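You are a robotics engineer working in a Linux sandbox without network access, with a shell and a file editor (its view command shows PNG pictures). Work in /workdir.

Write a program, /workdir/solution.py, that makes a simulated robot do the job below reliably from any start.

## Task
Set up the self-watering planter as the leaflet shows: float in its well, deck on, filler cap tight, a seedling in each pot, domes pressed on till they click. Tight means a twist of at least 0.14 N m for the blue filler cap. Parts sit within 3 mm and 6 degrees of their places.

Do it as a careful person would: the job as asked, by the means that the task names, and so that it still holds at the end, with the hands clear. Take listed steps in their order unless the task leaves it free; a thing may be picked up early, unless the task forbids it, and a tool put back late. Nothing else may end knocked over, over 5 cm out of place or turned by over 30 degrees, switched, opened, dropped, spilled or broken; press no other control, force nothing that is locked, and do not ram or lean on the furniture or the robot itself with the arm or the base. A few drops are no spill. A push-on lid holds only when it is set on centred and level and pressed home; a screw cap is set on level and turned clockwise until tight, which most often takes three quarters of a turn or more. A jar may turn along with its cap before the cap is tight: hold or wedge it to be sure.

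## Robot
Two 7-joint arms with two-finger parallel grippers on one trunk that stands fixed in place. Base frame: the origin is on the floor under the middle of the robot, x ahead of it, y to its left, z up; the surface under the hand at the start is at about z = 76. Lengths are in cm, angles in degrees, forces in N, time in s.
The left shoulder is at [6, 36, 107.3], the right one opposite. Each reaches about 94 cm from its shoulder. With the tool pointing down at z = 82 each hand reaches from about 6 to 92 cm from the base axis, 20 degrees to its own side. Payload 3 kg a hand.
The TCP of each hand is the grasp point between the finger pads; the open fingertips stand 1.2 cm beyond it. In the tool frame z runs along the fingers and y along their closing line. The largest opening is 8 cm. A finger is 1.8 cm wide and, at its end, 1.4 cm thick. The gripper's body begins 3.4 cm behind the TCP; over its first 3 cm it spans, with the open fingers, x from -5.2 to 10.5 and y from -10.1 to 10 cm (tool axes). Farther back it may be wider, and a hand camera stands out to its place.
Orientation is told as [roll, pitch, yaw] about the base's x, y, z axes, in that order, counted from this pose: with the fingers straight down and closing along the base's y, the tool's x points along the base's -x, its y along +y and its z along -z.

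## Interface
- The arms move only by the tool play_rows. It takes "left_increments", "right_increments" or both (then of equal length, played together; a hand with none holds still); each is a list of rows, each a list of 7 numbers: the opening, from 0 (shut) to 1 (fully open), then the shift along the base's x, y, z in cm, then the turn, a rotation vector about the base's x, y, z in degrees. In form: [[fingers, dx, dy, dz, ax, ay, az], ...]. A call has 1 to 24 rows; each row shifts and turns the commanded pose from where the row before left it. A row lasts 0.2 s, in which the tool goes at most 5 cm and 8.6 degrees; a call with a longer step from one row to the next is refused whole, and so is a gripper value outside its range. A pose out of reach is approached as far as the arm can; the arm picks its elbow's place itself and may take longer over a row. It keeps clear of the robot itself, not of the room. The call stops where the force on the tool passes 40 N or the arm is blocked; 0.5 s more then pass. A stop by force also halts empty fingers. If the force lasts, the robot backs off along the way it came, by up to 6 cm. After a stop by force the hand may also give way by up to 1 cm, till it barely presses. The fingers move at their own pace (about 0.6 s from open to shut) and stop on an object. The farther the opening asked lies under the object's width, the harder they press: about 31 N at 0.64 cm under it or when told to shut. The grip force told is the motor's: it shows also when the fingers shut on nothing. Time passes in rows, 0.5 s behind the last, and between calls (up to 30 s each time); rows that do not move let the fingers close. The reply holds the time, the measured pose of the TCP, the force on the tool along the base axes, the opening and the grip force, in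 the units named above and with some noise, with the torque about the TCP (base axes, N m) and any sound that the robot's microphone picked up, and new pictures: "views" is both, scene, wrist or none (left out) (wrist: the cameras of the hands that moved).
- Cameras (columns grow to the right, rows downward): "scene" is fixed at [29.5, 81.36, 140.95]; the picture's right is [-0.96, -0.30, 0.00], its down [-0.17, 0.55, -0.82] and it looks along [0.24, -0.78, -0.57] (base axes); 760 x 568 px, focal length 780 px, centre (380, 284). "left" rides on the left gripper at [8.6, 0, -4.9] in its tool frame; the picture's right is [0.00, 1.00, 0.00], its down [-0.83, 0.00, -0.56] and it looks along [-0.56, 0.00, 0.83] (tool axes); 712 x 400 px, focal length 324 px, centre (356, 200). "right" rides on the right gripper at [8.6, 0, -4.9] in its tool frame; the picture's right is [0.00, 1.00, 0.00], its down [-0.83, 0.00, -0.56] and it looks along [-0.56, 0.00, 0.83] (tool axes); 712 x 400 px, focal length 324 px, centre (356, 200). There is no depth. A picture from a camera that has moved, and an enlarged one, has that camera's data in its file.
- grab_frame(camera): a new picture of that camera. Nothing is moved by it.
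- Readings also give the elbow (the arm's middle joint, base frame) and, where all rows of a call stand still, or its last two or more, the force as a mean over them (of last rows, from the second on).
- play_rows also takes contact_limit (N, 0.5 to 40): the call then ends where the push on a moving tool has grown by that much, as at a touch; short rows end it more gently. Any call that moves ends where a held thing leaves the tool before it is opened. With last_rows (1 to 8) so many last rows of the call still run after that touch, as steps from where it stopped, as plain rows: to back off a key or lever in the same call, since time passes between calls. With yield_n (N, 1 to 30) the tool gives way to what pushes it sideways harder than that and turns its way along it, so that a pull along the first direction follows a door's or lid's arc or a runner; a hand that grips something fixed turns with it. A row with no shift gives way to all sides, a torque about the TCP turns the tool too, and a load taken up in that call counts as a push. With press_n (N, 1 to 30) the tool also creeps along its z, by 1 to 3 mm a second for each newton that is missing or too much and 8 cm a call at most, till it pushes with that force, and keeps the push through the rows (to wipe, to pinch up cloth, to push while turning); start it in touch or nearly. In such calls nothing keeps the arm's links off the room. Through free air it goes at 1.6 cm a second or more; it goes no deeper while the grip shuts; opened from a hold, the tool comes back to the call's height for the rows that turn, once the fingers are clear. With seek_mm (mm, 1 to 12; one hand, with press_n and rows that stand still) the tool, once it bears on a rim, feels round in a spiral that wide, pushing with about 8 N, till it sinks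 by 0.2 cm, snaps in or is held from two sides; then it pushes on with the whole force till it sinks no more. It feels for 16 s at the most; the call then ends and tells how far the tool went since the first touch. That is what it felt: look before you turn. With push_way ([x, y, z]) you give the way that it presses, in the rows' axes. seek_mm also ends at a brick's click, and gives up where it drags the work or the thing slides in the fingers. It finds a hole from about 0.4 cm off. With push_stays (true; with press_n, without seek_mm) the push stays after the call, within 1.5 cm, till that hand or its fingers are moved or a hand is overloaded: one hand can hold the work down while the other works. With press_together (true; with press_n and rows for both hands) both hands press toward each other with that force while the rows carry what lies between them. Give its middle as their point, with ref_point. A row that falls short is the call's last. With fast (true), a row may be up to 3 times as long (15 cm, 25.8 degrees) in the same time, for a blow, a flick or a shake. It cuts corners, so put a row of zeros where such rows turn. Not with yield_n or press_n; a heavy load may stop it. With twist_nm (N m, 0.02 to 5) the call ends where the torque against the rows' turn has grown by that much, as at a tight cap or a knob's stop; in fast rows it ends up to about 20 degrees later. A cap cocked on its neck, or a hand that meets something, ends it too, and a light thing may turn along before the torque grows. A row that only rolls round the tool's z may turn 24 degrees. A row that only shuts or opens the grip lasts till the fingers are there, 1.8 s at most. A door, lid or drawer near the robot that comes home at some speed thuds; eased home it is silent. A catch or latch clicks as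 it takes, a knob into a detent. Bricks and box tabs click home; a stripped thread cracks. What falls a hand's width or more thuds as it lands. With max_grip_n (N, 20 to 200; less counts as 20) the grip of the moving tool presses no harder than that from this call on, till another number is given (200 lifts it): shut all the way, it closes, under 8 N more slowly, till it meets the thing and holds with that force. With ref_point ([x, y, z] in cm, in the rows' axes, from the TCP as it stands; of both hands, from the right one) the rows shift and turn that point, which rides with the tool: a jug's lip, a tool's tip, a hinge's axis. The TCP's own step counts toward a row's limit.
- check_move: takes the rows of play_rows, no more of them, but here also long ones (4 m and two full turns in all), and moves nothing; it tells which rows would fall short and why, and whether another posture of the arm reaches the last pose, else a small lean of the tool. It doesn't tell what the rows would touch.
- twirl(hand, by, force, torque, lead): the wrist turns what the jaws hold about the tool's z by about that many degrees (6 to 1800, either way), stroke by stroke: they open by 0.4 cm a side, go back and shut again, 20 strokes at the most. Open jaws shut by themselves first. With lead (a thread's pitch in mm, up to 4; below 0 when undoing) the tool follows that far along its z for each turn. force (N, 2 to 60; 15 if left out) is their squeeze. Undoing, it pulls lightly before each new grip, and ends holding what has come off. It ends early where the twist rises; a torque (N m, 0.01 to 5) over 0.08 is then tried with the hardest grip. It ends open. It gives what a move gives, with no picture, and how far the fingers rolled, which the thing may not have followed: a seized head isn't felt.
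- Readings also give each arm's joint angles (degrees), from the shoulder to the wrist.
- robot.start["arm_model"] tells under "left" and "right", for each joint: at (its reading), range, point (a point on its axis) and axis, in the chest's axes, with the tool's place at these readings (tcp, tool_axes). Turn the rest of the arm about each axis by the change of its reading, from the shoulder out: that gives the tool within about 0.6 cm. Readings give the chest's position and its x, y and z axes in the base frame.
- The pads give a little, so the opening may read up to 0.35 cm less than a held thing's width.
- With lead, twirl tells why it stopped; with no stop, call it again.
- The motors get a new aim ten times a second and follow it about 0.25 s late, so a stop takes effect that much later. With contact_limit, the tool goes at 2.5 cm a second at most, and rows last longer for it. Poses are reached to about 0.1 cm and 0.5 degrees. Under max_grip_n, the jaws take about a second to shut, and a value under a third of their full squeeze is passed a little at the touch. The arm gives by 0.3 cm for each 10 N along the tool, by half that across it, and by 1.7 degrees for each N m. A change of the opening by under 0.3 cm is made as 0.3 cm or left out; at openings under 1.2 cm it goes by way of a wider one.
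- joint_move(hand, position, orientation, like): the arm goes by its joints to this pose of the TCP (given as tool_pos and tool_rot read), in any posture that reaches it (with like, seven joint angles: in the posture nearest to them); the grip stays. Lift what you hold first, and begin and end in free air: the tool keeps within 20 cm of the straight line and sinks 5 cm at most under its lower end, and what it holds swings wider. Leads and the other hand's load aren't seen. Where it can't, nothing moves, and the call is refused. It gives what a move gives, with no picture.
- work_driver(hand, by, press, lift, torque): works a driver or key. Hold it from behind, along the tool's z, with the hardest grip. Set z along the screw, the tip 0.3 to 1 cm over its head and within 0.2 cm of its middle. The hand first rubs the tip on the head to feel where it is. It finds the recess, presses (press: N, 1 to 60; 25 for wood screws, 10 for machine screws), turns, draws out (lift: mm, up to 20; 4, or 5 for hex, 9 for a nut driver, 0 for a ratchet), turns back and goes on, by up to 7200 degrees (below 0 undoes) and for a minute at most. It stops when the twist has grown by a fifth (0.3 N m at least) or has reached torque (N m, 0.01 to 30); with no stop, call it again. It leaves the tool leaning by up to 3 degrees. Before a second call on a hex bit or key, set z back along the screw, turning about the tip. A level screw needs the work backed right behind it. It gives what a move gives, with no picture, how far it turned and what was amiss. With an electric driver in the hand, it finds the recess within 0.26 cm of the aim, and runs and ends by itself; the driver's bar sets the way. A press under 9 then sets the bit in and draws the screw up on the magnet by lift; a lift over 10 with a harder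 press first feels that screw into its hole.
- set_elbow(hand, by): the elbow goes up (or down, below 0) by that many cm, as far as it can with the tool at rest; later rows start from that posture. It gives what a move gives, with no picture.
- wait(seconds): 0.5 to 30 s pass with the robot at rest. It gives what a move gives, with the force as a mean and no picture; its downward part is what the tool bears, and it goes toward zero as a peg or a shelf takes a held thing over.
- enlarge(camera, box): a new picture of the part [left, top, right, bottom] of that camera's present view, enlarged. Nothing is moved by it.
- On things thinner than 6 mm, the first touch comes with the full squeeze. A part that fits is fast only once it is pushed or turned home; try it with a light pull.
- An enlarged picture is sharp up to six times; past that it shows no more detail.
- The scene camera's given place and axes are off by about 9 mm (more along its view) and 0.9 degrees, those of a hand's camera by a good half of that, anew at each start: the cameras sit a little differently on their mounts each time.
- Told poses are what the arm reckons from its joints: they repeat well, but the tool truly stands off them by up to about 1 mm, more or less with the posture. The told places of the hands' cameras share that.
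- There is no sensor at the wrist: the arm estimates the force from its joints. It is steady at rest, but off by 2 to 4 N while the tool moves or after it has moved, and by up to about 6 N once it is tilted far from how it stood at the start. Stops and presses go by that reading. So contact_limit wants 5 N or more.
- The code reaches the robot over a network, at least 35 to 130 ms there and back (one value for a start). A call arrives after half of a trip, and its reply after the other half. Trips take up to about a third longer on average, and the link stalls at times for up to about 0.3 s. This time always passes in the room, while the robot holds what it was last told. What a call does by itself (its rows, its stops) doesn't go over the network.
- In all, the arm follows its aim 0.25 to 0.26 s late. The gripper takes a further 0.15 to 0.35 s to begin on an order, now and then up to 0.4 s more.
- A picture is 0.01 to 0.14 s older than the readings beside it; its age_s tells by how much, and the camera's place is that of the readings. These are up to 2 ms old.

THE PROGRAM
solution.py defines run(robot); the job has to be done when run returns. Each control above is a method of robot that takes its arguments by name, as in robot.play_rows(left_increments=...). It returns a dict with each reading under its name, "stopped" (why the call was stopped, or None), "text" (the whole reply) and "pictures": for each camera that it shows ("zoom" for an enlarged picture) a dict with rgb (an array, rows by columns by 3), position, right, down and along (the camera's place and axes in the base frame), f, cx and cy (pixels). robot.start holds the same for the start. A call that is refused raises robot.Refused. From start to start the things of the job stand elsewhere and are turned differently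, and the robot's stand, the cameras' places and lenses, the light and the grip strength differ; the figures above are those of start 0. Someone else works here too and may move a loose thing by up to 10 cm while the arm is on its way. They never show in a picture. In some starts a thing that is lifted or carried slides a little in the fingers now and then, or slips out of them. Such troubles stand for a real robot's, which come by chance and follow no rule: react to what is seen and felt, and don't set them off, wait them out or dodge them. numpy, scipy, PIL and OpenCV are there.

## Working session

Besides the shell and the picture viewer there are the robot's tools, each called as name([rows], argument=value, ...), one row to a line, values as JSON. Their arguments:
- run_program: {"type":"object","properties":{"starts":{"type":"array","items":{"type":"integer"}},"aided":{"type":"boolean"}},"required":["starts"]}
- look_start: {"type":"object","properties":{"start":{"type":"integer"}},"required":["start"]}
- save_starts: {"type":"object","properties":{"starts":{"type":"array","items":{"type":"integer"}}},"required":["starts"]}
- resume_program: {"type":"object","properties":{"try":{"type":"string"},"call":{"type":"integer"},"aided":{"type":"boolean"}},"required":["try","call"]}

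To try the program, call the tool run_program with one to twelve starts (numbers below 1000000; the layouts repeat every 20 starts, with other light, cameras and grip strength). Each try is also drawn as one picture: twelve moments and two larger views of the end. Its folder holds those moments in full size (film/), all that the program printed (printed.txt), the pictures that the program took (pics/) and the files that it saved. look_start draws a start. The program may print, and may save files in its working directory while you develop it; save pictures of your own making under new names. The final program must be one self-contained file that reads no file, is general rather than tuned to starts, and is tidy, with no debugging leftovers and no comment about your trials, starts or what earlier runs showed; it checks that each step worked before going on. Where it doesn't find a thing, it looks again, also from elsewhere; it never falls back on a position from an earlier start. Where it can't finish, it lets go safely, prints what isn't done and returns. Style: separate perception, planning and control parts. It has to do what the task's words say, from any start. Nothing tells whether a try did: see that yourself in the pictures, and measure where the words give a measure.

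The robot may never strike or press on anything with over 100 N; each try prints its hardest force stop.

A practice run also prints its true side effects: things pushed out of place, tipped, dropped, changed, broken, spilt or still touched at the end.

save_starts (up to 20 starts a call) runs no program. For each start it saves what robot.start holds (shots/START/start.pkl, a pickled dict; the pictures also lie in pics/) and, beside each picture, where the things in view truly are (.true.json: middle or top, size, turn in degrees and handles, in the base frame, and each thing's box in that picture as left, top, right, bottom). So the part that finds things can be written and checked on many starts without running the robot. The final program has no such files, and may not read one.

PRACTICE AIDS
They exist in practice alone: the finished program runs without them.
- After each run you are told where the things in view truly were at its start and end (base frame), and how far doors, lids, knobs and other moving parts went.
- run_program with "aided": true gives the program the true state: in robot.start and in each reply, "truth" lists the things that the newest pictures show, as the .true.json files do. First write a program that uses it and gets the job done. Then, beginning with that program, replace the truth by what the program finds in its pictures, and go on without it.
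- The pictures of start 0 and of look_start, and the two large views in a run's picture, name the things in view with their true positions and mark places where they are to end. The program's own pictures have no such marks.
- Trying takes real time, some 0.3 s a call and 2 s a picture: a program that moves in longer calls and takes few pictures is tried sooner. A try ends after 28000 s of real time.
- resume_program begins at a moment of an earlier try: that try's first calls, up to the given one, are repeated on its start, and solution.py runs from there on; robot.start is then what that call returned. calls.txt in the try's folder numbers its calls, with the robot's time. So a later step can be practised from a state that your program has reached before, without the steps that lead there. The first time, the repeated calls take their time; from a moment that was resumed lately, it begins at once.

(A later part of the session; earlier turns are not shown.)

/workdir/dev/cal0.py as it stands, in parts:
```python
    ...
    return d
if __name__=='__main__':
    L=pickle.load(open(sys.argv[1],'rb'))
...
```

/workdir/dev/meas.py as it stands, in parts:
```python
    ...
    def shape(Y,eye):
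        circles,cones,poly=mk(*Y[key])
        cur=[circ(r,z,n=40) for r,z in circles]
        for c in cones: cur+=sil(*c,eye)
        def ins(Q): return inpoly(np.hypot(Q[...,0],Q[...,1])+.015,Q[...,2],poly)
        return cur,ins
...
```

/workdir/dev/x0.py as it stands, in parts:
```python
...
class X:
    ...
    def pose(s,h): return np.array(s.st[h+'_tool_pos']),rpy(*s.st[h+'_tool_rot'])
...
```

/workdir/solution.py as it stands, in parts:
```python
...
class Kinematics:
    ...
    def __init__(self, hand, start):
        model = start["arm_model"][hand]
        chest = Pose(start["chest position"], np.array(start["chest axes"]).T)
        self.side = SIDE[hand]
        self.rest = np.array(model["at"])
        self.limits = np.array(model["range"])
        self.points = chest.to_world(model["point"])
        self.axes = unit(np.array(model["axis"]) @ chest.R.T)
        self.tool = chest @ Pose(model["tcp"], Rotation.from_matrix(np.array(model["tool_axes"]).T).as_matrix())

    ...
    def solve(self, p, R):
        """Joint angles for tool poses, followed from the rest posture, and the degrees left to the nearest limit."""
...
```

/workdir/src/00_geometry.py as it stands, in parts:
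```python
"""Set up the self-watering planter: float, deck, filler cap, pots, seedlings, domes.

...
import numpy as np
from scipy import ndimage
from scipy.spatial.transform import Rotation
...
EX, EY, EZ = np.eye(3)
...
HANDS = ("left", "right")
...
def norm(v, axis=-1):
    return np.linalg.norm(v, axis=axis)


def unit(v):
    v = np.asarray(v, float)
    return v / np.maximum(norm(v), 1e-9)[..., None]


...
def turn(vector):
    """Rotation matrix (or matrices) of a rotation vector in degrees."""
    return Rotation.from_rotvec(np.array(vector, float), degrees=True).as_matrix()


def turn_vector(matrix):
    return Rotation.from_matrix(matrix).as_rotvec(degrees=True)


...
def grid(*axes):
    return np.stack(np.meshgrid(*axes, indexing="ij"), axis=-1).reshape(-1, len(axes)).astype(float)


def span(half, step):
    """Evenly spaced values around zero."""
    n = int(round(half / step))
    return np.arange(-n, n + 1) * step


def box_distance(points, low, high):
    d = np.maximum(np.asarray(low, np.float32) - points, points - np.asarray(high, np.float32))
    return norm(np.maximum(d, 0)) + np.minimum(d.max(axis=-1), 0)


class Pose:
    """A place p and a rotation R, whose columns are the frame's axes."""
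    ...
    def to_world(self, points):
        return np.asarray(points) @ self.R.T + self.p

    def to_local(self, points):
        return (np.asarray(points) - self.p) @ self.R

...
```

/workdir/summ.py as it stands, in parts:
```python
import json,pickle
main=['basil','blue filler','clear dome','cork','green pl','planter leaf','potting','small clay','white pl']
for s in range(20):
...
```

View /workdir/v/a.png

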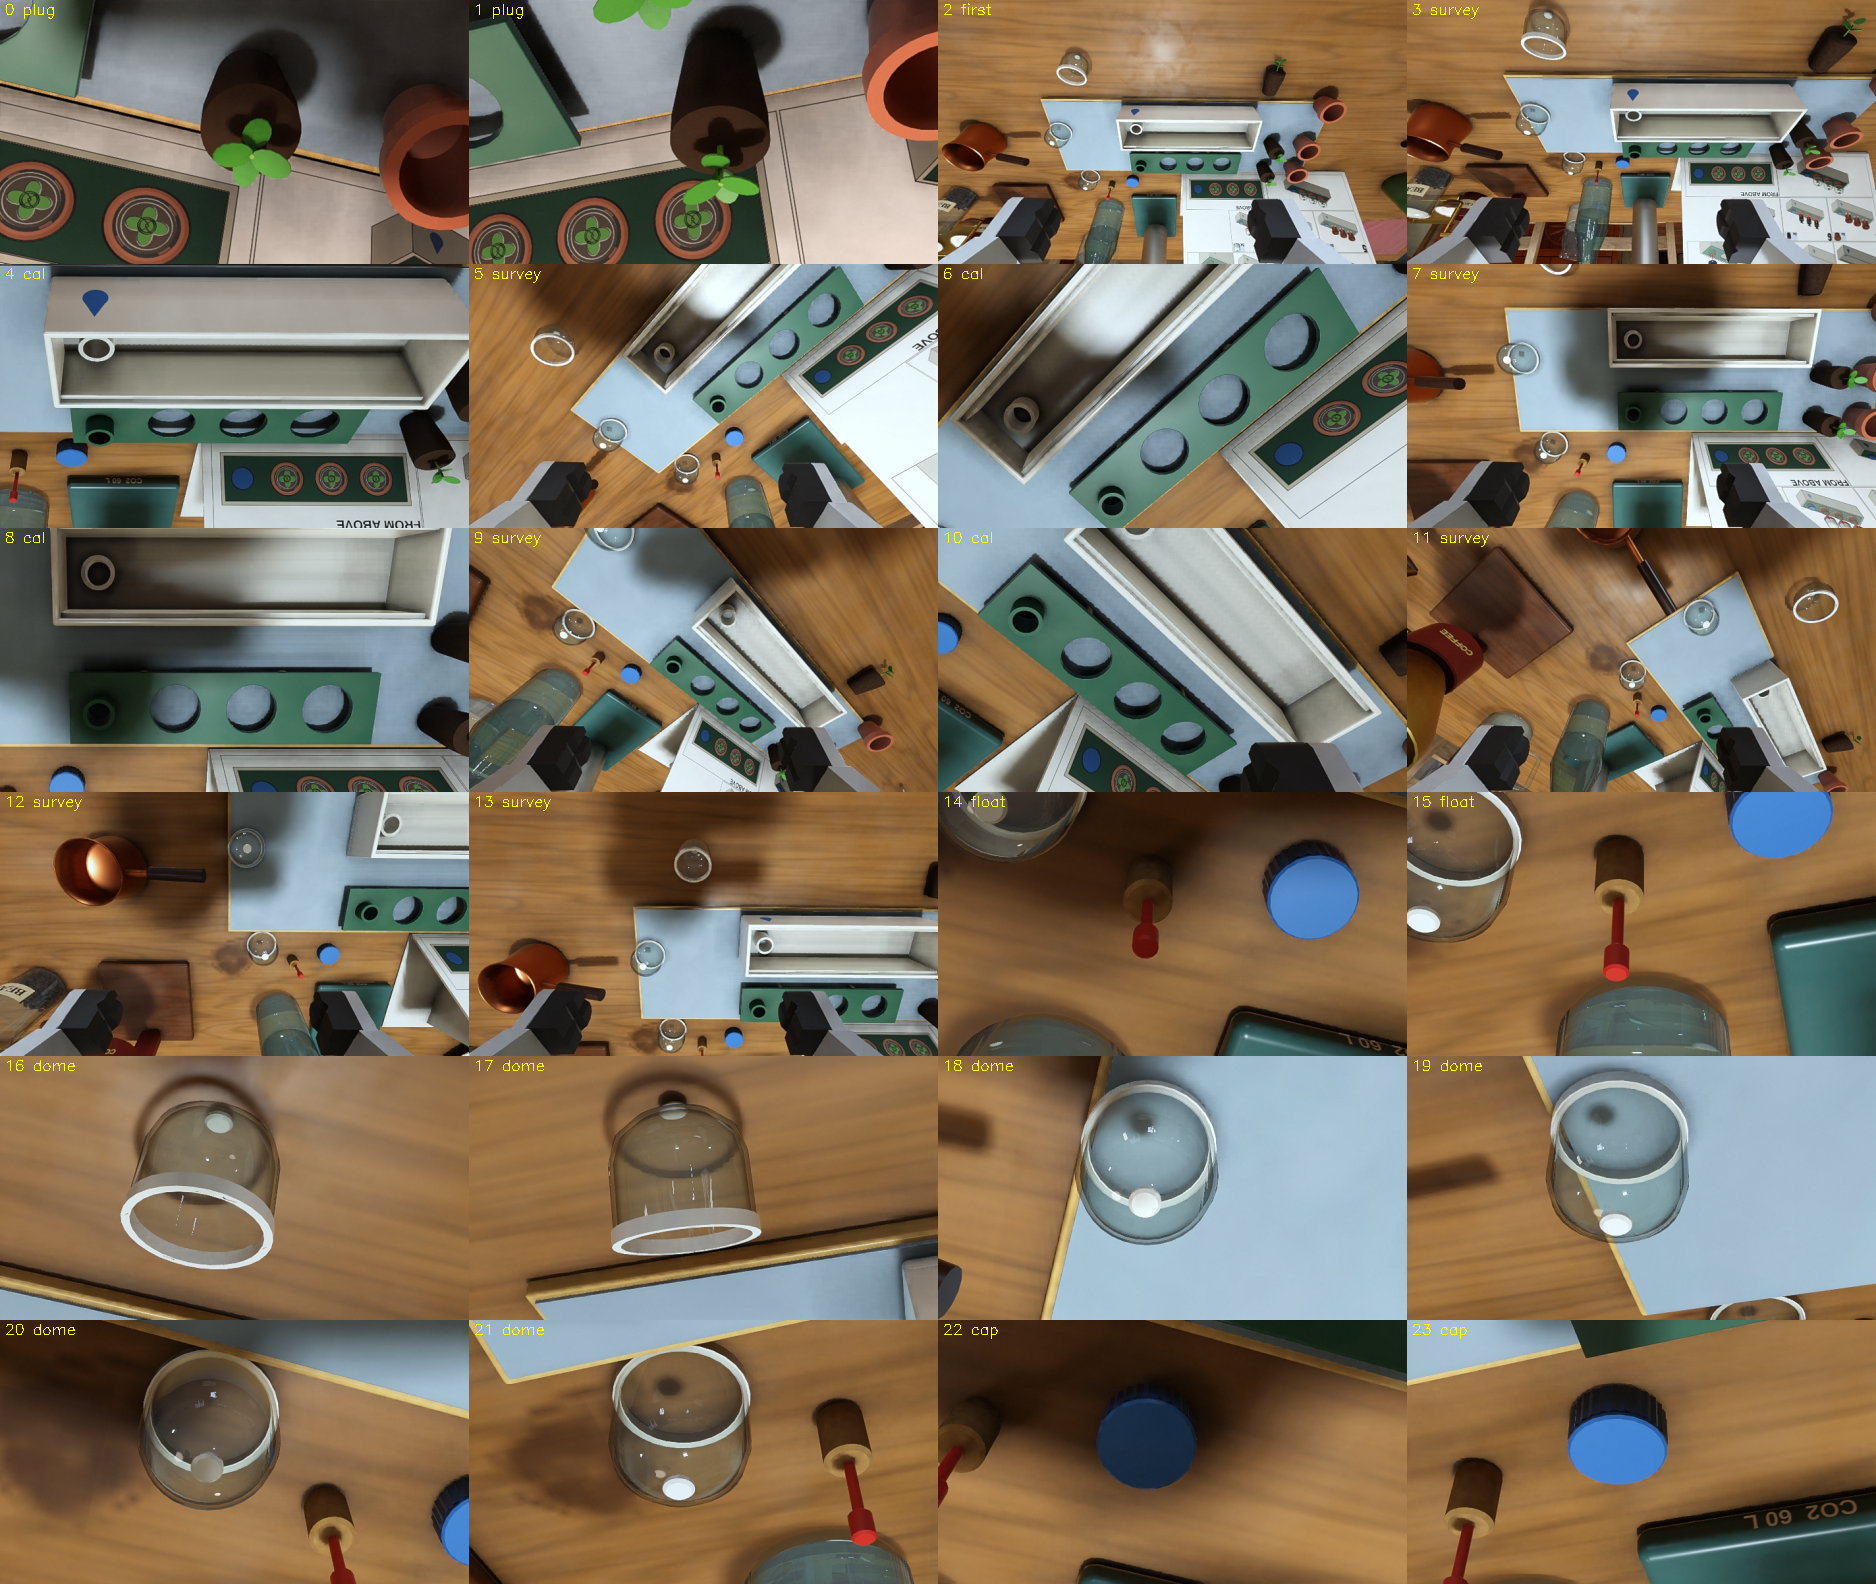

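```bash
cd /workdir && cat > src/10_parts.py <<'E'
# ======================================================================================================
# Part models: each in its own frame, z up, with the origin in the middle of its foot
# ======================================================================================================

def circle(radius, z, x=0.0, gap=0.35):
    """Points along a level circle, and its direction at each."""
    a = np.linspace(0, 2 * np.pi, max(10, int(2 * np.pi * radius / gap)), endpoint=False)
    return np.c_[x + radius * np.cos(a), radius * np.sin(a), z + 0 * a], np.c_[-np.sin(a), np.cos(a), 0 * a]


def line(a, b, gap=0.35):
    a, b = np.array(a, float), np.array(b, float)
    n = max(2, int(norm(b - a) / gap))
    return a + ((np.arange(n) + 0.5) / n)[:, None] * (b - a), np.tile(unit(b - a), (n, 1))


def rectangle(x, y, z, gap=0.7):
    corners = [(x, y, z), (-x, y, z), (-x, -y, z), (x, -y, z)]
    return joined(line(corners[i - 1], corners[i], gap) for i in range(4))


def joined(curves):
    return tuple(np.vstack(part) for part in zip(*curves))


def box_skin(low, high, gap):
    """Points over the faces of a box."""
    points = grid(*(np.linspace(a, b, int(np.ceil((b - a) / gap)) + 1) for a, b in zip(low, high)))
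    return points[box_distance(points, low, high) > -1e-3]


class Shape:
    """A box. Other shapes tell their own solid, edges and colours."""

    round = False

    def __init__(self, name, low, high):
        self.name, self.low, self.high = name, np.array(low, float), np.array(high, float)
        self.middle = (self.low + self.high) / 2
        self.skin = box_skin(low, high, max(1.0, max(self.high - self.low) / 16))
        self.edges = rectangle(high[0], high[1], high[2])
        self.patches = []

    def distance(self, points):
        """Signed distance to the room that the thing takes up."""
        return box_distance(points, self.low, self.high)

    def opaque(self, points):
        return self.distance(points) < -0.03

    def curves(self, eye):
        return self.edges

    def hides(self, points, eye):
        """Which of the points the thing covers for that eye."""
        way = eye - points + 1e-9
        a, b = (self.low - points) / way, (self.high - points) / way
        enter, leave = np.minimum(a, b).max(axis=1).clip(0), np.maximum(a, b).min(axis=1).clip(max=1)
        hit = enter < leave
        along = enter[hit, None] + (leave - enter)[hit, None] * np.linspace(0.1, 0.99, 20) ** 1.6
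        hit[hit] = self.opaque(points[hit, None] + along[..., None] * way[hit, None]).any(axis=1)
        return hit

    def outline(self, eye):
        """The points and directions of the edges that show from there."""
        points, tangents = self.curves(eye)
        shown = ~self.hides(points, eye)
        return points[shown], tangents[shown]


class Turned(Shape):
    """A body of revolution, given by (radius, height) pairs."""

    round = True
    CELL, MARGIN = 0.025, 4.0

    def __init__(self, name, profile, rims, walls, patches, solid=None):
        self.radius, self.height = np.max(profile, axis=0)
        super().__init__(name, (-self.radius, -self.radius, 0), (self.radius, self.radius, self.height))
        inside = self.section(profile)
        self.distances = self.CELL * (ndimage.distance_transform_edt(~inside) - ndimage.distance_transform_edt(inside))
        self.solid = ndimage.binary_erosion(self.section(solid or profile), iterations=2, border_value=1)
        self.walls = walls
        self.edges = joined(circle(r, z) for r, z in rims)
        self.patches = [(colour, joined(circle(r, z, gap=0.8) for r, z in rings)[0]) for colour, rings in patches]
        steps = [np.linspace(a, b, int(norm(np.subtract(b, a)) / 0.9) + 2) for a, b in zip(profile, profile[1:])]
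        self.skin = joined(circle(r, z, gap=0.7) for r, z in np.unique(np.vstack(steps), axis=0) if r > 0)[0]

    def section(self, profile):
        size = np.array([self.height + 2 * self.MARGIN, self.radius + self.MARGIN]) / self.CELL
        corners = np.rint((np.array(profile) + [0, self.MARGIN]) / self.CELL).astype(np.int32)
        return cv2.fillPoly(np.zeros(size.astype(int), np.uint8), [corners], 1) > 0

    def look_up(self, table, points):
        row = np.rint((points[..., 2] + self.MARGIN) / self.CELL).astype(int)
        column = np.rint(np.hypot(points[..., 0], points[..., 1]) / self.CELL).astype(int)
        return table[row.clip(0, table.shape[0] - 1), column.clip(0, table.shape[1] - 1)]

    def distance(self, points):
        return self.look_up(self.distances, points)

    def opaque(self, points):
        return self.look_up(self.solid, points)

    def curves(self, eye):
        curves = [self.edges]
        for (r0, z0), (r1, z1) in self.walls:
            grazing = (r0 + (r1 - r0) / (z1 - z0) * (eye[2] - z0)) / max(np.hypot(eye[0], eye[1]), 1e-6)
            if abs(grazing) < 0.97:
                for a in np.arctan2(eye[1], eye[0]) + np.arccos(grazing) * np.array([1, -1]):
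                    out = np.array([np.cos(a), np.sin(a), 0])
                    curves.append(line(r0 * out + z0 * EZ, r1 * out + z1 * EZ))
        return joined(curves)


class Trough(Shape):
    HALF, INNER, HEIGHT, FLOOR = (13.5, 3.7), (13.0, 3.2), 5.8, 0.4
    WELL_X, WELL_OUTER, WELL_INNER, WELL_TOP = 10.4, 1.25, 0.93, 3.4

    def __init__(self):
        (x, y), top = self.HALF, self.HEIGHT
        super().__init__("trough", (-x, -y, 0), (x, y, top))
        self.edges = joined([rectangle(x, y, top), rectangle(*self.INNER, top), rectangle(x, y, 0),
                             circle(self.WELL_OUTER, self.WELL_TOP, self.WELL_X, 0.25),
                             circle(self.WELL_INNER, self.WELL_TOP, self.WELL_X, 0.25)])
        self.patches = [("white", grid(span(12, 2), (-3, 0, 3), (top,))),
                        ("not white", rectangle(x + 3.5, y + 4, 2.0, 3.0)[0])]

    def distance(self, points):
        x, y = self.INNER
        walls = np.maximum(super().distance(points), -box_distance(points, (-x, -y, self.FLOOR), (x, y, 99)))
        out = np.hypot(points[..., 0] - self.WELL_X, points[..., 1])
        well = np.maximum(np.maximum(out - self.WELL_OUTER, self.WELL_INNER - out), points[..., 2] - self.WELL_TOP)
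        return np.minimum(walls, np.maximum(well, -points[..., 2]))


class Deck(Shape):
    HALF, THICKNESS = (12.9, 3.1), 0.45
    HOLES_X, HOLE = (-8.8, -2.4, 4.0), 2.1
    NECK_X, NECK_OUTER, NECK_INNER, NECK_TOP = 10.4, 1.27, 0.96, 2.1

    def __init__(self):
        (x, y), top = self.HALF, self.THICKNESS
        super().__init__("deck", (-x, -y, 0), (x, y, self.NECK_TOP))
        self.skin = np.vstack([box_skin((-x, -y, 0), (x, y, top), 1.3),
                               circle(self.NECK_OUTER, self.NECK_TOP, self.NECK_X)[0]])
        self.edges = joined([rectangle(x, y, top), *(circle(self.HOLE, top, hole) for hole in self.HOLES_X),
                             circle(self.NECK_OUTER, self.NECK_TOP, self.NECK_X, 0.25),
                             circle(self.NECK_INNER, self.NECK_TOP, self.NECK_X, 0.25)])
        face = grid(span(12, 1.5), span(2.6, 1.3), (top,))
        self.patches = [("green", face[self.distance(face) < 0.05]),
                        ("not green", rectangle(x + 1.5, y + 1.5, top, 2.5)[0]),
                        ("not green", joined(circle(0.8, top, hole) for hole in self.HOLES_X)[0])]

    def distance(self, points):
        x, y = self.HALF
        plate = box_distance(points, (-x, -y, 0), (x, y, self.THICKNESS))
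        holes = np.min([np.hypot(points[..., 0] - hole, points[..., 1]) for hole in self.HOLES_X], axis=0)
        out = np.hypot(points[..., 0] - self.NECK_X, points[..., 1])
        neck = np.maximum(out - self.NECK_OUTER, abs(points[..., 2] - self.NECK_TOP / 2) - self.NECK_TOP / 2)
        return np.maximum(np.minimum(plate, neck), np.maximum(self.HOLE - holes, self.NECK_INNER - out))


class Board(Shape):
    HALF, THICKNESS = (30.0, 10.0), 1.1

    def __init__(self):
        (x, y), top = self.HALF, self.THICKNESS
        super().__init__("work board", (-x, -y, 0), (x, y, top))
        self.patches = [("grey blue", grid(span(28, 4), span(8, 4), (top,))),
                        ("not grey blue", rectangle(x + 2, y + 2, 0, 4.0)[0])]


class Leaflet(Shape):
    """A card that stands folded like a tent, its ridge along x."""

    HALF, HEIGHT = (21.0, 9.65), 26.5

    def __init__(self):
        (x, y), top = self.HALF, self.HEIGHT
        super().__init__("leaflet", (-x, -y, 0), (x, y, top))
        corners = [(x, -y, 0), (-x, -y, 0), (-x, 0, top), (x, 0, top)]
        self.edges = joined(line(corners[i - 1], corners[i], 1.0) for i in range(4))
        face, around = grid(span(19, 3.8), np.linspace(0.05, 0.9, 8)), grid((-23, 23), np.linspace(0.05, 0.9, 8))
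        self.patches = [(colour, np.c_[at[:, 0], y * (at[:, 1] - 1), top * at[:, 1]])
                        for colour, at in (("white", face), ("not white", around))]

    def distance(self, points):
        slant = unit([self.HEIGHT, self.HALF[1]])
        face = (abs(points[..., 1]) - self.HALF[1]) * slant[0] + points[..., 2] * slant[1]
        return np.maximum(face, super().distance(points))


TROUGH, DECK, BOARD, LEAFLET = Trough(), Deck(), Board(), Leaflet()

FLOAT = Turned("float",
               profile=[(0, 0), (0.85, 0), (0.85, 2.25), (0.19, 2.25), (0.19, 4.67), (0.4, 4.67), (0.4, 5.6), (0, 5.6)],
               rims=[(0.85, 0), (0.85, 2.25), (0.4, 4.67), (0.38, 5.6)],
               walls=[((0.85, 0), (0.85, 2.25)), ((0.19, 2.25), (0.19, 4.67)), ((0.4, 4.67), (0.4, 5.6))],
               patches=[("red", [(0.1, 4.8), (0.1, 5.3), (0.01, 4.0)])])
CAP = Turned("filler cap",
             profile=[(0, 1.25), (1.35, 1.25), (1.35, 0), (1.65, 0), (1.65, 1.5), (0, 1.5)],
             rims=[(1.65, 0), (1.6, 1.5)],
             walls=[((1.65, 0), (1.65, 1.45))],
             patches=[("blue", [(0.4, 1.5), (1.2, 1.5)])])
POT = Turned("pot",
             profile=[(0, 0), (1.64, 0), (2.08, 3), (2.35, 3), (2.35, 4), (1.83, 4), (1.42, 0.4), (0, 0.4)],
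             rims=[(1.64, 0), (2.35, 3), (2.35, 4), (1.83, 4)],
             walls=[((1.64, 0), (2.08, 3)), ((2.35, 3), (2.35, 4))],
             patches=[("clay", [(2.1, 4), (2.1, 3.3), (1.6, 1.8), (1.3, 0.5)])])
PLUG = Turned("seedling",
              profile=[(0, 0), (1.3, 0), (1.65, 3.5), (1.65, 4.5), (1.3, 5.5), (1.3, 6.6), (0, 6.6)],
              solid=[(0, 0), (1.3, 0), (1.65, 3.5), (1.65, 4.5), (0.1, 4.5), (0.1, 5.8), (1, 5.9), (1, 6.4), (0, 6.4)],
              rims=[(1.3, 0), (1.65, 4.5)],
              walls=[((1.3, 0), (1.65, 3.5)), ((1.65, 3.5), (1.65, 4.5))],
              patches=[("soil", [(0.9, 0.5), (1.1, 2.0), (1.2, 3.5)]), ("leaf", [(0.3, 6.1)])])
DOME = Turned("dome",
              profile=[(2.13, 0), (2.38, 0), (2.38, 0.5), (2.3, 3.0), (1.7, 3.9), (0.5, 4.45), (0.5, 4.7), (0, 4.7),
                       (0, 4.3), (1.6, 3.8), (2.13, 2.9)],
              solid=[(2.13, 0), (2.38, 0), (2.38, 0.5), (2.13, 0.5)],
              rims=[(2.13, 0), (2.38, 0), (2.38, 0.5), (2.13, 0.5), (0.5, 4.7)],
              walls=[((2.3, 0.6), (2.3, 2.9))],
              patches=[("white line", [(2.25, 0.25)]), ("white line", [(0.1, 4.6)])])


class Thing:
    """One thing on the table, where it was last seen."""

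    def __init__(self, shape, pose):
        self.shape, self.pose = shape, pose

    @property
    def name(self):
        return self.shape.name

    @property
    def middle(self):
        return self.pose.to_world(self.shape.middle)

    def distance(self, points):
        return self.shape.distance(self.pose.to_local(points))

    def hides(self, points, eye):
        return self.shape.hides(self.pose.to_local(points), self.pose.to_local(eye))


E
cat > src/20_views.py <<'E'
# ======================================================================================================
# Perception: pictures
# ======================================================================================================

FINGER = Shape("finger", (-1.3, -0.1, -0.9), (1.3, 1.9, 1.5))
FINGER_ROOT = Shape("finger", (-1.5, 0.0, -4.0), (1.5, 3.2, -0.5))


class Camera:
    """What is learned about one hand's camera: how it truly sits on its mount, and its colour cast."""

    def __init__(self):
        self.mount = Pose()
        self.cast = np.zeros(3, np.float32)


class View:
    """One picture of a hand's camera, and the measurements that are made in it."""

    DIRECTIONS = 8

    def __init__(self, camera, picture, tool, opening):
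        axes = np.c_[picture["right"], picture["down"], picture["along"]]
        self.camera, self.tool = camera, tool
        self.told = Pose(picture["position"], Rotation.from_matrix(axes).as_matrix())
        self.f, self.centre = picture["f"], np.array([picture["cx"], picture["cy"]]) - 0.5
        self.rgb = np.asarray(picture["rgb"], np.uint8)[..., :3]
        self.size = np.array(self.rgb.shape[1::-1])
        self.fingers = [Thing(shape, tool @ Pose(side * opening / 2 * EY, np.diag([side, side, 1])))
                        for side in (1, -1) for shape in (FINGER, FINGER_ROOT)]
        self.maps = {}

    @property
    def eye(self):
        return self.told @ self.camera.mount

    def pixels(self, seen):
        """Pixels of points that are given in the camera's frame."""
        return self.f * seen[..., :2] / np.maximum(seen[..., 2:], 0.1) + self.centre

    def project(self, points):
        return self.pixels(self.eye.to_local(points))

    def scale(self, point):
        """Pixels to the centimetre at that point."""
        return self.f / max(self.eye.to_local(point)[2], 1.0)

    def shows(self, points, others=()):
        """Which points lie in the picture and are not covered by the fingers or by other things."""
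        pixels, eye = self.project(points), self.eye.p
        shown = np.all((pixels > 3) & (pixels < self.size - 4), axis=-1)
        for other in (*self.fingers, *others):
            if shown.any():
                shown[shown] = ~other.hides(points[shown], eye)
        return shown

    def outline(self, thing, others=()):
        """The thing's edge points that show, with their pixels and the edges' normals in the picture."""
        points, tangents = thing.shape.outline(thing.pose.to_local(self.eye.p))
        points, tangents = thing.pose.to_world(points), tangents @ thing.pose.R.T
        shown = self.shows(points, [other for other in others if other is not thing])
        points, pixels = points[shown], self.project(points[shown])
        along = unit(self.project(points + 0.01 * tangents[shown]) - pixels)
        return points, pixels, np.c_[-along[:, 1], along[:, 0]]

    def remembered(self, key, make):
        if key not in self.maps:
            self.maps[key] = make()
        return self.maps[key]

    def smooth(self, level):
        """The picture, halved that many times."""
        if level == 0:
            return self.remembered(0, lambda: cv2.GaussianBlur(self.rgb.astype(np.float32), (0, 0), 0.7))
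        return self.remembered(level, lambda: cv2.pyrDown(self.smooth(level - 1)))

    def edges_near(self, pixels, normals, reach):
        """How far along each normal the likeliest edge lies, within reach pixels, and whether there is one."""
        level = int(np.clip(np.log2(reach / 3), 0, 3))
        reach = reach / 2 ** level
        steps = span(reach + 1, 0.5)
        along = np.c_[normals[:, 1], -normals[:, 0]]
        taps = []
        for aside in (-1.5, 0, 1.5):
            at = np.float32(pixels[:, None] / 2 ** level + steps[:, None] * normals[:, None] + aside * along[:, None])
            taps.append(cv2.remap(self.smooth(level), at, None, cv2.INTER_LINEAR, borderMode=cv2.BORDER_REPLICATE))
        colours = sum(taps) / 3
        slope = norm(colours[:, 2:] - colours[:, :-2])
        before, here, after = slope[:, :-2], slope[:, 1:-1], slope[:, 2:]
        contrast = here / (norm(colours[:, 2:-2]) + 40)
        straight = here > 0.6 * norm(taps[2] - taps[0])[:, 2:-2]
        peak = (here >= after) & (here > before) & (contrast > 0.02) & (here > 2.5) & straight
        merit = peak * np.sqrt(contrast.clip(max=0.3)) * np.exp(-(steps[2:-2] / reach) ** 2)
        best = np.arange(len(pixels)), merit.argmax(axis=1)
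        between = 0.25 * (before - after)[best] / np.minimum((before - 2 * here + after)[best], -1e-6)
        return (steps[2:-2][best[1]] + between) * 2 ** level, merit[best] > 0


E
cat > src/22_fit.py <<'E'
# ======================================================================================================
# Perception: exact places, by fitting the models' edges to the pictures
# ======================================================================================================

class Belief:
    """Where a thing is expected before it is measured: spreads in cm and degrees along the given axes."""

    def __init__(self, pose, shift=1.0, tilt=10.0, axes=np.eye(3)):
        self.pose = pose
        self.weights = np.kron(np.eye(2), axes.T) / np.r_[np.ones(3) * shift, np.ones(3) * tilt][:, None]

    def error(self, pose):
        return np.r_[pose.p - self.pose.p, turn_vector(pose.R @ self.pose.R.T)]


class Fit:
    """Moves things, and cameras on their mounts, till the things' edges lie on those in the pictures."""

    VIEW_SPREAD = 0.04

    def __init__(self, things, views, others=(), beliefs=None, cameras=(), shifts=None):
        self.things, self.views, self.others, self.cameras = list(things), views, others, list(cameras)
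        self.beliefs = beliefs or [Belief(thing.pose) for thing in things]
        self.shifts = np.zeros((len(views), 3)) if shifts is None else np.array(shifts)
        self.first_shift = 6 * (len(self.things) + len(self.cameras))

    def run(self, *reaches):
        for reach in reaches:
            self.step(reach)
        return self

    def measurements(self, reach):
        """Edge offsets in pixels, their slopes by all unknowns, and how far they were sought."""
        for (i, thing), (j, view) in itertools.product(enumerate(self.things), enumerate(self.views)):
            points, _, normals = view.outline(thing, self.others)
            if len(points) < 5:
                continue
            eye, sought = view.eye, max(reach * view.scale(thing.middle), 1.5)
            seen = eye.to_local(points + self.shifts[j])
            offsets, found = view.edges_near(view.pixels(seen), normals, sought)
            slope = view.f / seen[:, 2:] * np.c_[normals, -np.sum(normals * seen[:, :2], axis=1) / seen[:, 2]]
            by_place = slope @ eye.R.T
            J = np.zeros((len(points), self.first_shift + self.shifts.size))
            J[:, 6 * i:6 * i + 6] = np.c_[by_place, np.radians(np.cross(points - thing.pose.p, by_place))]
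            J[:, self.first_shift + 3 * j:][:, :3] = by_place
            if view.camera in self.cameras:
                k = 6 * (len(self.things) + self.cameras.index(view.camera))
                J[:, k:k + 6] = -np.c_[slope, np.radians(np.cross(seen, slope))]
            yield offsets[found], J[found], np.full(found.sum(), sought)

    def step(self, reach):
        found = list(self.measurements(reach))
        if not found:
            return
        offsets, J, sought = (np.concatenate(part) for part in zip(*found))
        beliefs = self.beliefs + [Belief(Pose(), 0.7, 0.7)] * len(self.cameras)
        poses = [thing.pose for thing in self.things] + [camera.mount for camera in self.cameras]
        stiffness = block_diag(*(b.weights.T @ b.weights for b in beliefs), np.eye(self.shifts.size) / self.VIEW_SPREAD ** 2)
        error = np.concatenate([b.error(pose) for b, pose in zip(beliefs, poses)] + [self.shifts.ravel()])
        change = np.zeros(J.shape[1])
        for _ in range(4):
            weights = 1 / ((0.3 * sought) ** 2 + (offsets - J @ change) ** 2)
            weighted = J.T * weights
            change = np.linalg.solve(weighted @ J + stiffness, weighted @ offsets - stiffness @ error)
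        changes = change[:self.first_shift].reshape(-1, 6)
        for thing, by in zip(self.things, changes):
            thing.pose = Pose(thing.pose.p + by[:3], turn(by[3:]) @ thing.pose.R)
        for camera, by in zip(self.cameras, changes[len(self.things):]):
            camera.mount = camera.mount @ Pose(by[:3], turn(by[3:]))
        self.shifts += change[self.first_shift:].reshape(-1, 3)

    def support(self, within=0.06):
        """The share of the edge points in view that have an edge of the picture right beside them."""
        hits = total = 0
        for thing, (view, shift) in itertools.product(self.things, zip(self.views, self.shifts)):
            points, _, normals = view.outline(thing, self.others)
            if len(points):
                near = max(within * view.scale(thing.middle), 0.8)
                offsets, found = view.edges_near(view.project(points + shift), normals, 2 * near)
                hits, total = hits + np.sum(found & (abs(offsets) < near)), total + len(points)
        return hits / (total + 10)


E
sed -i 's/^from scipy import ndimage/from scipy import ndimage\nfrom scipy.linalg import block_diag/' src/00_geometry.py
cat > build.sh <<'E'
#!/bin/bash
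cd /workdir && cat src/[0-9]*.py "$@" > solution.py
E
chmod +x build.sh
cat > dev/lib.py <<'E'
import glob,pickle,time,sys,os
os.environ['OMP_NUM_THREADS']='1';os.environ['OPENBLAS_NUM_THREADS']='1'
for _f in sorted(glob.glob('/workdir/src/[0-9]*.py')): exec(compile(open(_f).read(),_f,'exec'))
np.set_printoptions(precision=2,suppress=True,linewidth=170);cv2.setNumThreads(1)
KIND={'white planter trough':TROUGH,'cork float':FLOAT,'green planter deck':DECK,'small clay pot':POT,'basil seedling plug':PLUG,'clear dome':DOME,'blue filler cap':CAP,'planter leaflet':LEAFLET}
def load(s):
    L=pickle.load(open(sorted(glob.glob(f'/workdir/runs/01[234]_start{s}/log.pkl'))[-1],'rb'))
    cams={h:Camera() for h in HANDS};V=[];T={}
    for l in L:
        v=View(cams[l['cam']],l['pic'],Pose(*l['tool']),l['opening']);v.tag=l['tag'];v.hand=l['cam'];v.aim=l['aim'];V.append(v)
        for t in l['truth']:
            if t['name'] in KIND and not any(k[0]==t['name'] and norm(np.subtract(k[1],t['centre']))<1 for k in T): T[t['name'],tuple(t['centre'])]=t
    th=[]
    for t in T.values():
        sh=KIND[t['name']];R=turn(t['yaw']*EZ);a=Thing(sh,Pose(np.array(t['centre'])-R@sh.middle,R));a.tilt=t['tilt'];a.centre=np.array(t['centre']);th.append(a)
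    d=[t for t in th if t.shape is DECK][0]
    b=Thing(BOARD,Pose([d.pose.p[0]-5.8,d.pose.p[1],76],turn(-90*EZ)));b.tilt=0;b.centre=b.middle;th.append(b)
    return cams,V,th
def draw(v,things,others=None,check=True):
    im=v.rgb.copy()
    for t in things:
        P,px,n=v.outline(t,things if others is None else others)
        if not len(P): continue
        near=max(.06*v.scale(t.middle),.8);o,f=v.edges_near(px,n,2*near);ok=f&(abs(o)<near)
        for p,k in zip(px,ok): cv2.circle(im,(int(p[0]*16),int(p[1]*16)),14,(0,255,255) if k else (255,0,255),-1,cv2.LINE_AA,4)
    return im
def save(ims,cols=2,sc=1,name='a'):
    ims=[cv2.resize(i,None,fx=sc,fy=sc,interpolation=cv2.INTER_AREA) for i in ims];ims+=[0*ims[0]]*(-len(ims)%cols)
    cv2.imwrite(f'/workdir/v/{name}.png',np.vstack([np.hstack(ims[i:i+cols]) for i in range(0,len(ims),cols)])[...,::-1])
def of(th,sh): return [t for t in th if t.shape is sh]
E
cat > dev/t1.py <<'E'
exec(open('/workdir/dev/lib.py').read())
for s in map(int,sys.argv[1:]):
    cams,V,th=load(s);t0=time.time()
    things=of(th,DECK)+of(th,TROUGH);p0=[t.pose for t in things]
    vs=[v for v in V if v.tag in('first','survey','cal')]
    F=Fit(things,vs,th,cameras=cams.values(),beliefs=[Belief(t.pose,.3,3) for t in things]).run(.8,.6,.5,.4,.3,.2,.15,.1,.1)
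    print(s,'sup %.2f'%F.support(),*[np.r_[c.mount.p,turn_vector(c.mount.R)] for c in cams.values()],*[Belief(p).error(t.pose) for p,t in zip(p0,things)],'shift %.3f'%F.shifts.std(),'%.1fs'%(time.time()-t0))
save([draw(v,th) for v in V if v.tag=='cal'][:6],2)
E
python dev/t1.py 0 1 2 3 5 8 15
```

```text
0 sup 0.86 [ 0.27  0.1  -0.12 -0.08  0.53  0.41] [ 0.22 -0.08  0.29 -0.24 -0.43  0.33] [-0.03  0.09  0.05  0.21 -0.22  0.04] [-0.02  0.08 -0.06  0.09 -0.2   0.01] shift 0.027 1.1s
1 sup 0.90 [-0.24  0.62  1.19  0.24  0.48  0.51] [ 0.24 -0.13  0.76 -0.66  0.58  0.22] [ 0.06  0.03  0.09  0.13 -0.35  0.04] [ 0.06  0.01 -0.06 -0.05 -0.26  0.03] shift 0.020 1.2s
2 sup 0.73 [ 0.48  0.34  0.79  1.15 -0.91  0.34] [ 0.53 -0.12  0.76 -0.18 -0.17  0.08] [-0.07  0.2  -0.03  0.1  -0.21 -0.01] [-0.1   0.21 -0.17 -0.03  0.   -0.06] shift 0.074 1.1s
3 sup 0.73 [ 0.61  0.48  0.45  1.55 -0.8  -0.11] [ 0.72 -0.61  0.5  -0.42 -0.16  0.73] [-0.03  0.24 -0.03  0.12 -0.25  0.27] [-0.04  0.29 -0.18  0.01 -0.32  0.21] shift 0.085 1.1s
5 sup 0.72 [ 0.24  0.59 -0.36  1.67 -0.57  0.59] [-0.13 -0.43 -0.35 -0.18  0.36 -0.14] [ 0.03  0.2  -0.05  0.37 -0.6  -0.06] [-0.04  0.2  -0.18  0.16 -0.55 -0.14] shift 0.085 1.1s
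8 sup 0.93 [-0.17 -0.27  1.04 -0.32  0.13  0.28] [0.06 0.3  0.66 0.23 0.   0.44] [-0.01 -0.04  0.08  0.08 -0.4  -0.  ] [-0.01 -0.05 -0.08 -0.14 -0.27 -0.03] shift 0.023 1.1s
15 sup 0.92 [-0.33  0.5   0.52  0.03 -0.25  0.15] [ 0.7   0.48  1.18 -0.18  0.32 -0.41] [ 0.01 -0.01  0.08  0.04 -0.34  0.  ] [ 0.   -0.03 -0.06 -0.16 -0.21  0.  ] shift 0.025 1.1s
```

View /workdir/v/a.png

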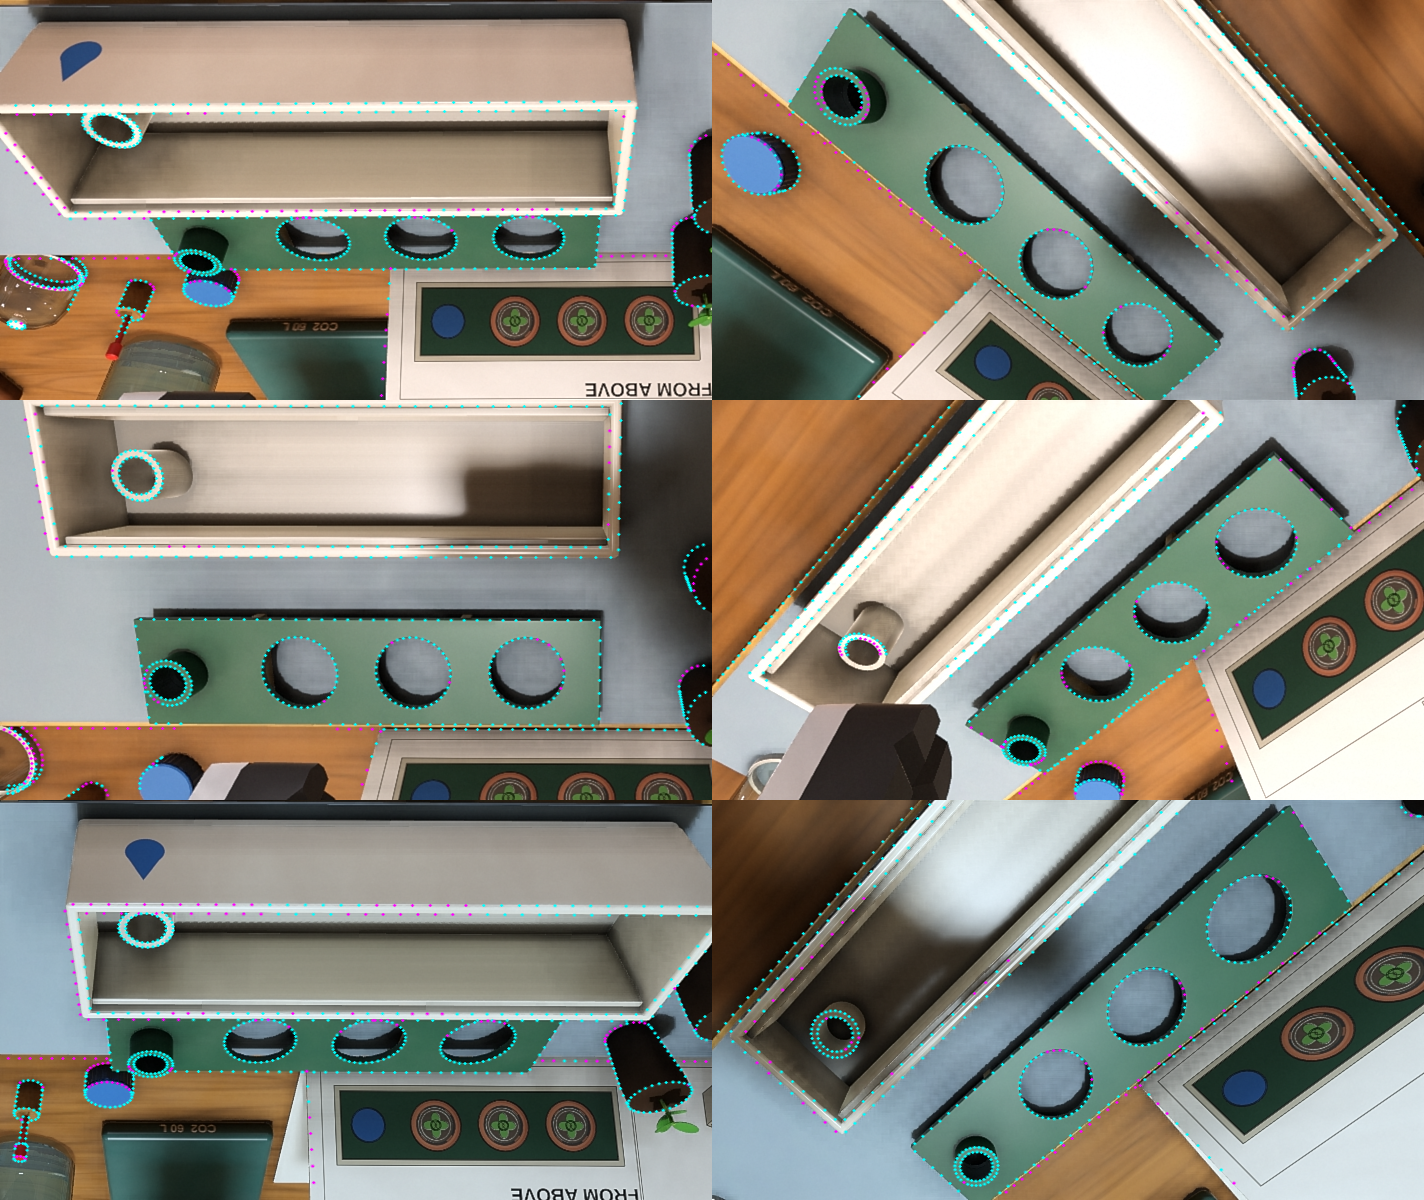

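```bash
cd /workdir && python - <<'E'
s=open('src/20_views.py').read()
s=s.rstrip('\n')+'''

    def edge_map(self, level):
        """For each pixel and direction, how near a clear edge of that direction lies (0 to 255)."""
        def make():
            picture = self.smooth(level)
            dx, dy = (cv2.Sobel(picture, -1, *order) / (norm(picture)[..., None] + 40) / 8 for order in ((1, 0), (0, 1)))
            strongest = np.argmax(dx ** 2 + dy ** 2, axis=2)[..., None]
            dx, dy = (np.take_along_axis(d, strongest, 2)[..., 0] for d in (dx, dy))
            ridge = cv2.Canny(np.int16(dx * 1e4), np.int16(dy * 1e4), 100, 150, L2gradient=True) > 0
            power = dx ** 2 + dy ** 2
            clear, angle = ridge * power / (power + 0.025 ** 2), np.arctan2(dy, dx)
            layers = []
            for k in range(self.DIRECTIONS):
                layer = np.uint8(255 * clear * (4 * np.cos(2 * (angle - k * np.pi / self.DIRECTIONS)) - 2.5).clip(0, 1))
                wider = [np.uint8(share * cv2.dilate(layer, cv2.getStructuringElement(cv2.MORPH_ELLIPSE, (n, n))))
                         for n, share in ((3, 0.85), (5, 0.45))]
                layers.append(np.maximum.reduce([layer, *wider]))
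            return np.stack(layers, axis=-1)
        return self.remembered(("edges", level), make)

    def cells(self, points, shifts, level):
        """Rows and columns, at that level, of the points under each of the shifts, and which lie in the picture."""
        eye = self.eye
        x, y, z = np.float32(eye.to_local(points)).T[:, None] + np.float32(shifts @ eye.R).T[..., None]
        near = np.float32(self.f / 2 ** level) / np.maximum(z, 1)
        row, column = ((c * near + np.float32(o / 2 ** level + 0.5)).astype(np.int32) for c, o in zip((y, x), self.centre[::-1]))
        rows, columns = self.smooth(level).shape[:2]
        inside = (row >= 0) & (row < rows) & (column >= 0) & (column < columns)
        return row * inside, column * inside, inside

    def level_for(self, point, tolerance):
        return int(np.clip(np.rint(np.log2(tolerance * self.scale(point) / 1.5)), 0, 4))

    def edge_scores(self, thing, shifts, tolerance, others=(), most=90):
        """How well the thing's edges meet the picture's under each shift, and the number of points tried."""
        points, _, normals = self.outline(thing, others)
        every = len(points) // most + 1
        level = self.level_for(thing.middle, tolerance)
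        direction = np.rint(np.arctan2(normals[::every, 1], normals[::every, 0]) / np.pi * self.DIRECTIONS).astype(int)
        row, column, inside = self.cells(points[::every], shifts, level)
        met = self.edge_map(level)[row, column, direction % self.DIRECTIONS] * inside
        return met.sum(axis=1) * (every / 255), len(points)


'''
open('src/20_views.py','w').write(s)
E
cat > dev/t1.py <<'E'
exec(open('/workdir/dev/lib.py').read())
def align(view,things,others,half=1.3,tol=.2):
    shifts=grid(span(half,tol),span(half,tol),span(half,3*tol))@view.eye.R.T
    sc=sum(view.edge_scores(t,shifts,tol,others,200)[0] for t in things)
    return shifts[np.argmax(sc)]
def calib(cams,V,th):
    things=of(th,DECK)+of(th,TROUGH)
    vs=[v for v in V if v.tag in('first','survey','cal') and sum(len(v.outline(t,th)[0]) for t in things)>250]
    sh=[align(v,things,th) for v in vs]
    F=Fit(things,vs,th,cameras=cams.values(),beliefs=[Belief(t.pose,.3,3) for t in things],shifts=sh).run(.3)
    F.shifts=np.array([align(v,things,th,.6) for v in vs])
    return F.run(.3,.25,.2,.15,.1,.1)
if __name__=='__main__':
  for s in map(int,sys.argv[1:]):
    cams,V,th=load(s);t0=time.time()
    things=of(th,DECK)+of(th,TROUGH);p0=[t.pose for t in things]
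    F=calib(cams,V,th)
    print(s,'sup %.2f'%F.support(),*[np.r_[c.mount.p,turn_vector(c.mount.R)] for c in cams.values()],*[Belief(p).error(t.pose) for p,t in zip(p0,things)],'shift %.3f'%F.shifts.std(),'%.1fs'%(time.time()-t0))
  save([draw(v,th) for v in V if v.tag=='cal'][:6],2)
E
python dev/t1.py 0 1 2 3 4 6 7 8 10 11 13 15 17 18 19 5
```

```text
0 sup 0.86 [ 0.28  0.09 -0.12 -0.08  0.51  0.42] [ 0.21 -0.09  0.29 -0.24 -0.43  0.33] [-0.04  0.09  0.05  0.22 -0.22  0.04] [-0.03  0.07 -0.06  0.09 -0.21  0.01] shift 0.027 2.1s
1 sup 0.90 [-0.25  0.62  1.2   0.25  0.47  0.51] [ 0.24 -0.13  0.76 -0.66  0.58  0.22] [ 0.06  0.02  0.09  0.13 -0.34  0.03] [ 0.05  0.   -0.06 -0.04 -0.25  0.03] shift 0.019 2.1s
2 sup 0.88 [-0.07 -0.34  0.19  0.15 -0.19  0.42] [ 0.35  0.03  0.66 -0.11 -0.1   0.09] [-0.03  0.04  0.13  0.11 -0.19 -0.06] [-0.02  0.04  0.01 -0.08 -0.27 -0.08] shift 0.034 2.0s
3 sup 0.87 [-0.   -0.25 -0.28  0.51  0.   -0.03] [ 0.5  -0.49  0.44 -0.35 -0.08  0.69] [-0.02  0.04  0.09  0.07 -0.35  0.26] [-0.02  0.08 -0.05 -0.05 -0.24  0.26] shift 0.025 2.0s
4 sup 0.92 [ 0.38 -0.21  0.04  0.28  0.33  0.06] [-0.39  0.12  0.21  0.52 -0.25 -0.28] [-0.04  0.02  0.01  0.06 -0.09 -0.08] [-0.04  0.06 -0.09  0.21 -0.04 -0.48] shift 0.029 2.0s
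6 sup 0.90 [ 0.13 -0.68 -0.03  0.08 -0.63 -0.36] [ 0.18 -0.15  0.96  0.3  -0.22  0.25] [ 0.01  0.01  0.09 -0.02 -0.19 -0.04] [ 0.02  0.04 -0.03  0.14 -0.3  -0.03] shift 0.022 1.9s
7 sup 0.87 [ 0.16 -0.27 -1.09  0.55  0.6  -0.1 ] [-0.2  -0.13  0.38 -0.07 -0.08 -0.16] [ 0.07 -0.02  0.04  0.02 -0.37  0.04] [ 0.08 -0.04 -0.1  -0.12 -0.45  0.02] shift 0.032 2.0s
8 sup 0.93 [-0.16 -0.27  1.04 -0.33  0.12  0.27] [0.06 0.3  0.65 0.23 0.   0.43] [-0.01 -0.04  0.08  0.07 -0.4   0.  ] [-0.02 -0.05 -0.07 -0.14 -0.28 -0.01] shift 0.023 2.0s
10 sup 0.93 [ 0.09 -0.29  0.57  0.31 -0.2  -0.13] [-0.23 -0.1   0.09 -0.14  0.2   0.2 ] [-0.01 -0.03  0.04  0.   -0.27 -0.04] [-0.01 -0.04 -0.08 -0.2  -0.29 -0.05] shift 0.024 1.9s
11 sup 0.87 [ 0.23 -0.38  0.12  0.05 -0.34  0.26] [ 0.3  -0.14 -0.78 -0.79 -0.53 -0.25] [ 0.03  0.07  0.11  0.16 -0.43  0.1 ] [ 0.04  0.05 -0.05 -0.   -0.44  0.06] shift 0.024 1.8s
13 sup 0.89 [ 0.09 -0.62 -0.31 -0.13 -0.56  0.52] [-0.26  0.23 -0.16 -0.79  0.   -0.39] [ 0.04 -0.05  0.13  0.03 -0.31  0.02] [ 0.04 -0.08 -0.02 -0.19 -0.24 -0.21] shift 0.030 1.9s
15 sup 0.91 [-0.33  0.5   0.52  0.02 -0.25  0.14] [ 0.7   0.47  1.18 -0.18  0.32 -0.42] [ 0.01 -0.01  0.08  0.04 -0.34  0.01] [ 0.   -0.03 -0.06 -0.16 -0.21  0.01] shift 0.024 1.8s
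17 sup 0.89 [ 0.42 -0.69  0.71 -0.34 -0.15  0.27] [ 0.17 -0.44  0.64  0.11  0.09 -0.07] [ 0.04  0.06  0.1   0.15 -0.33 -0.  ] [ 0.04  0.04 -0.06 -0.03 -0.3  -0.02] shift 0.017 1.9s
18 sup 0.92 [ 0.25  0.06 -0.99  0.27 -0.27 -0.21] [ 0.31 -0.27  0.62 -0.53 -0.35  0.2 ] [ 0.02  0.06  0.11  0.13 -0.27  0.03] [ 0.02  0.04 -0.05 -0.05 -0.2   0.01] shift 0.026 1.8s
19 sup 0.89 [-0.13  0.11  0.75 -0.35  0.41  0.1 ] [ 0.4  -0.01  0.64 -0.38  0.14 -0.56] [-0.01  0.06  0.12  0.03 -0.2   0.03] [ 0.01  0.07 -0.01  0.07 -0.38 -0.07] shift 0.028 1.8s
5 sup 0.90 [-0.03 -0.44 -1.14  0.33 -0.22  0.36] [-0.27 -0.14 -0.38  0.04  0.4  -0.38] [ 0.02  0.04  0.11  0.04 -0.38  0.03] [ 0.02  0.02 -0.03 -0.12 -0.31  0.02] shift 0.029 1.9s
```

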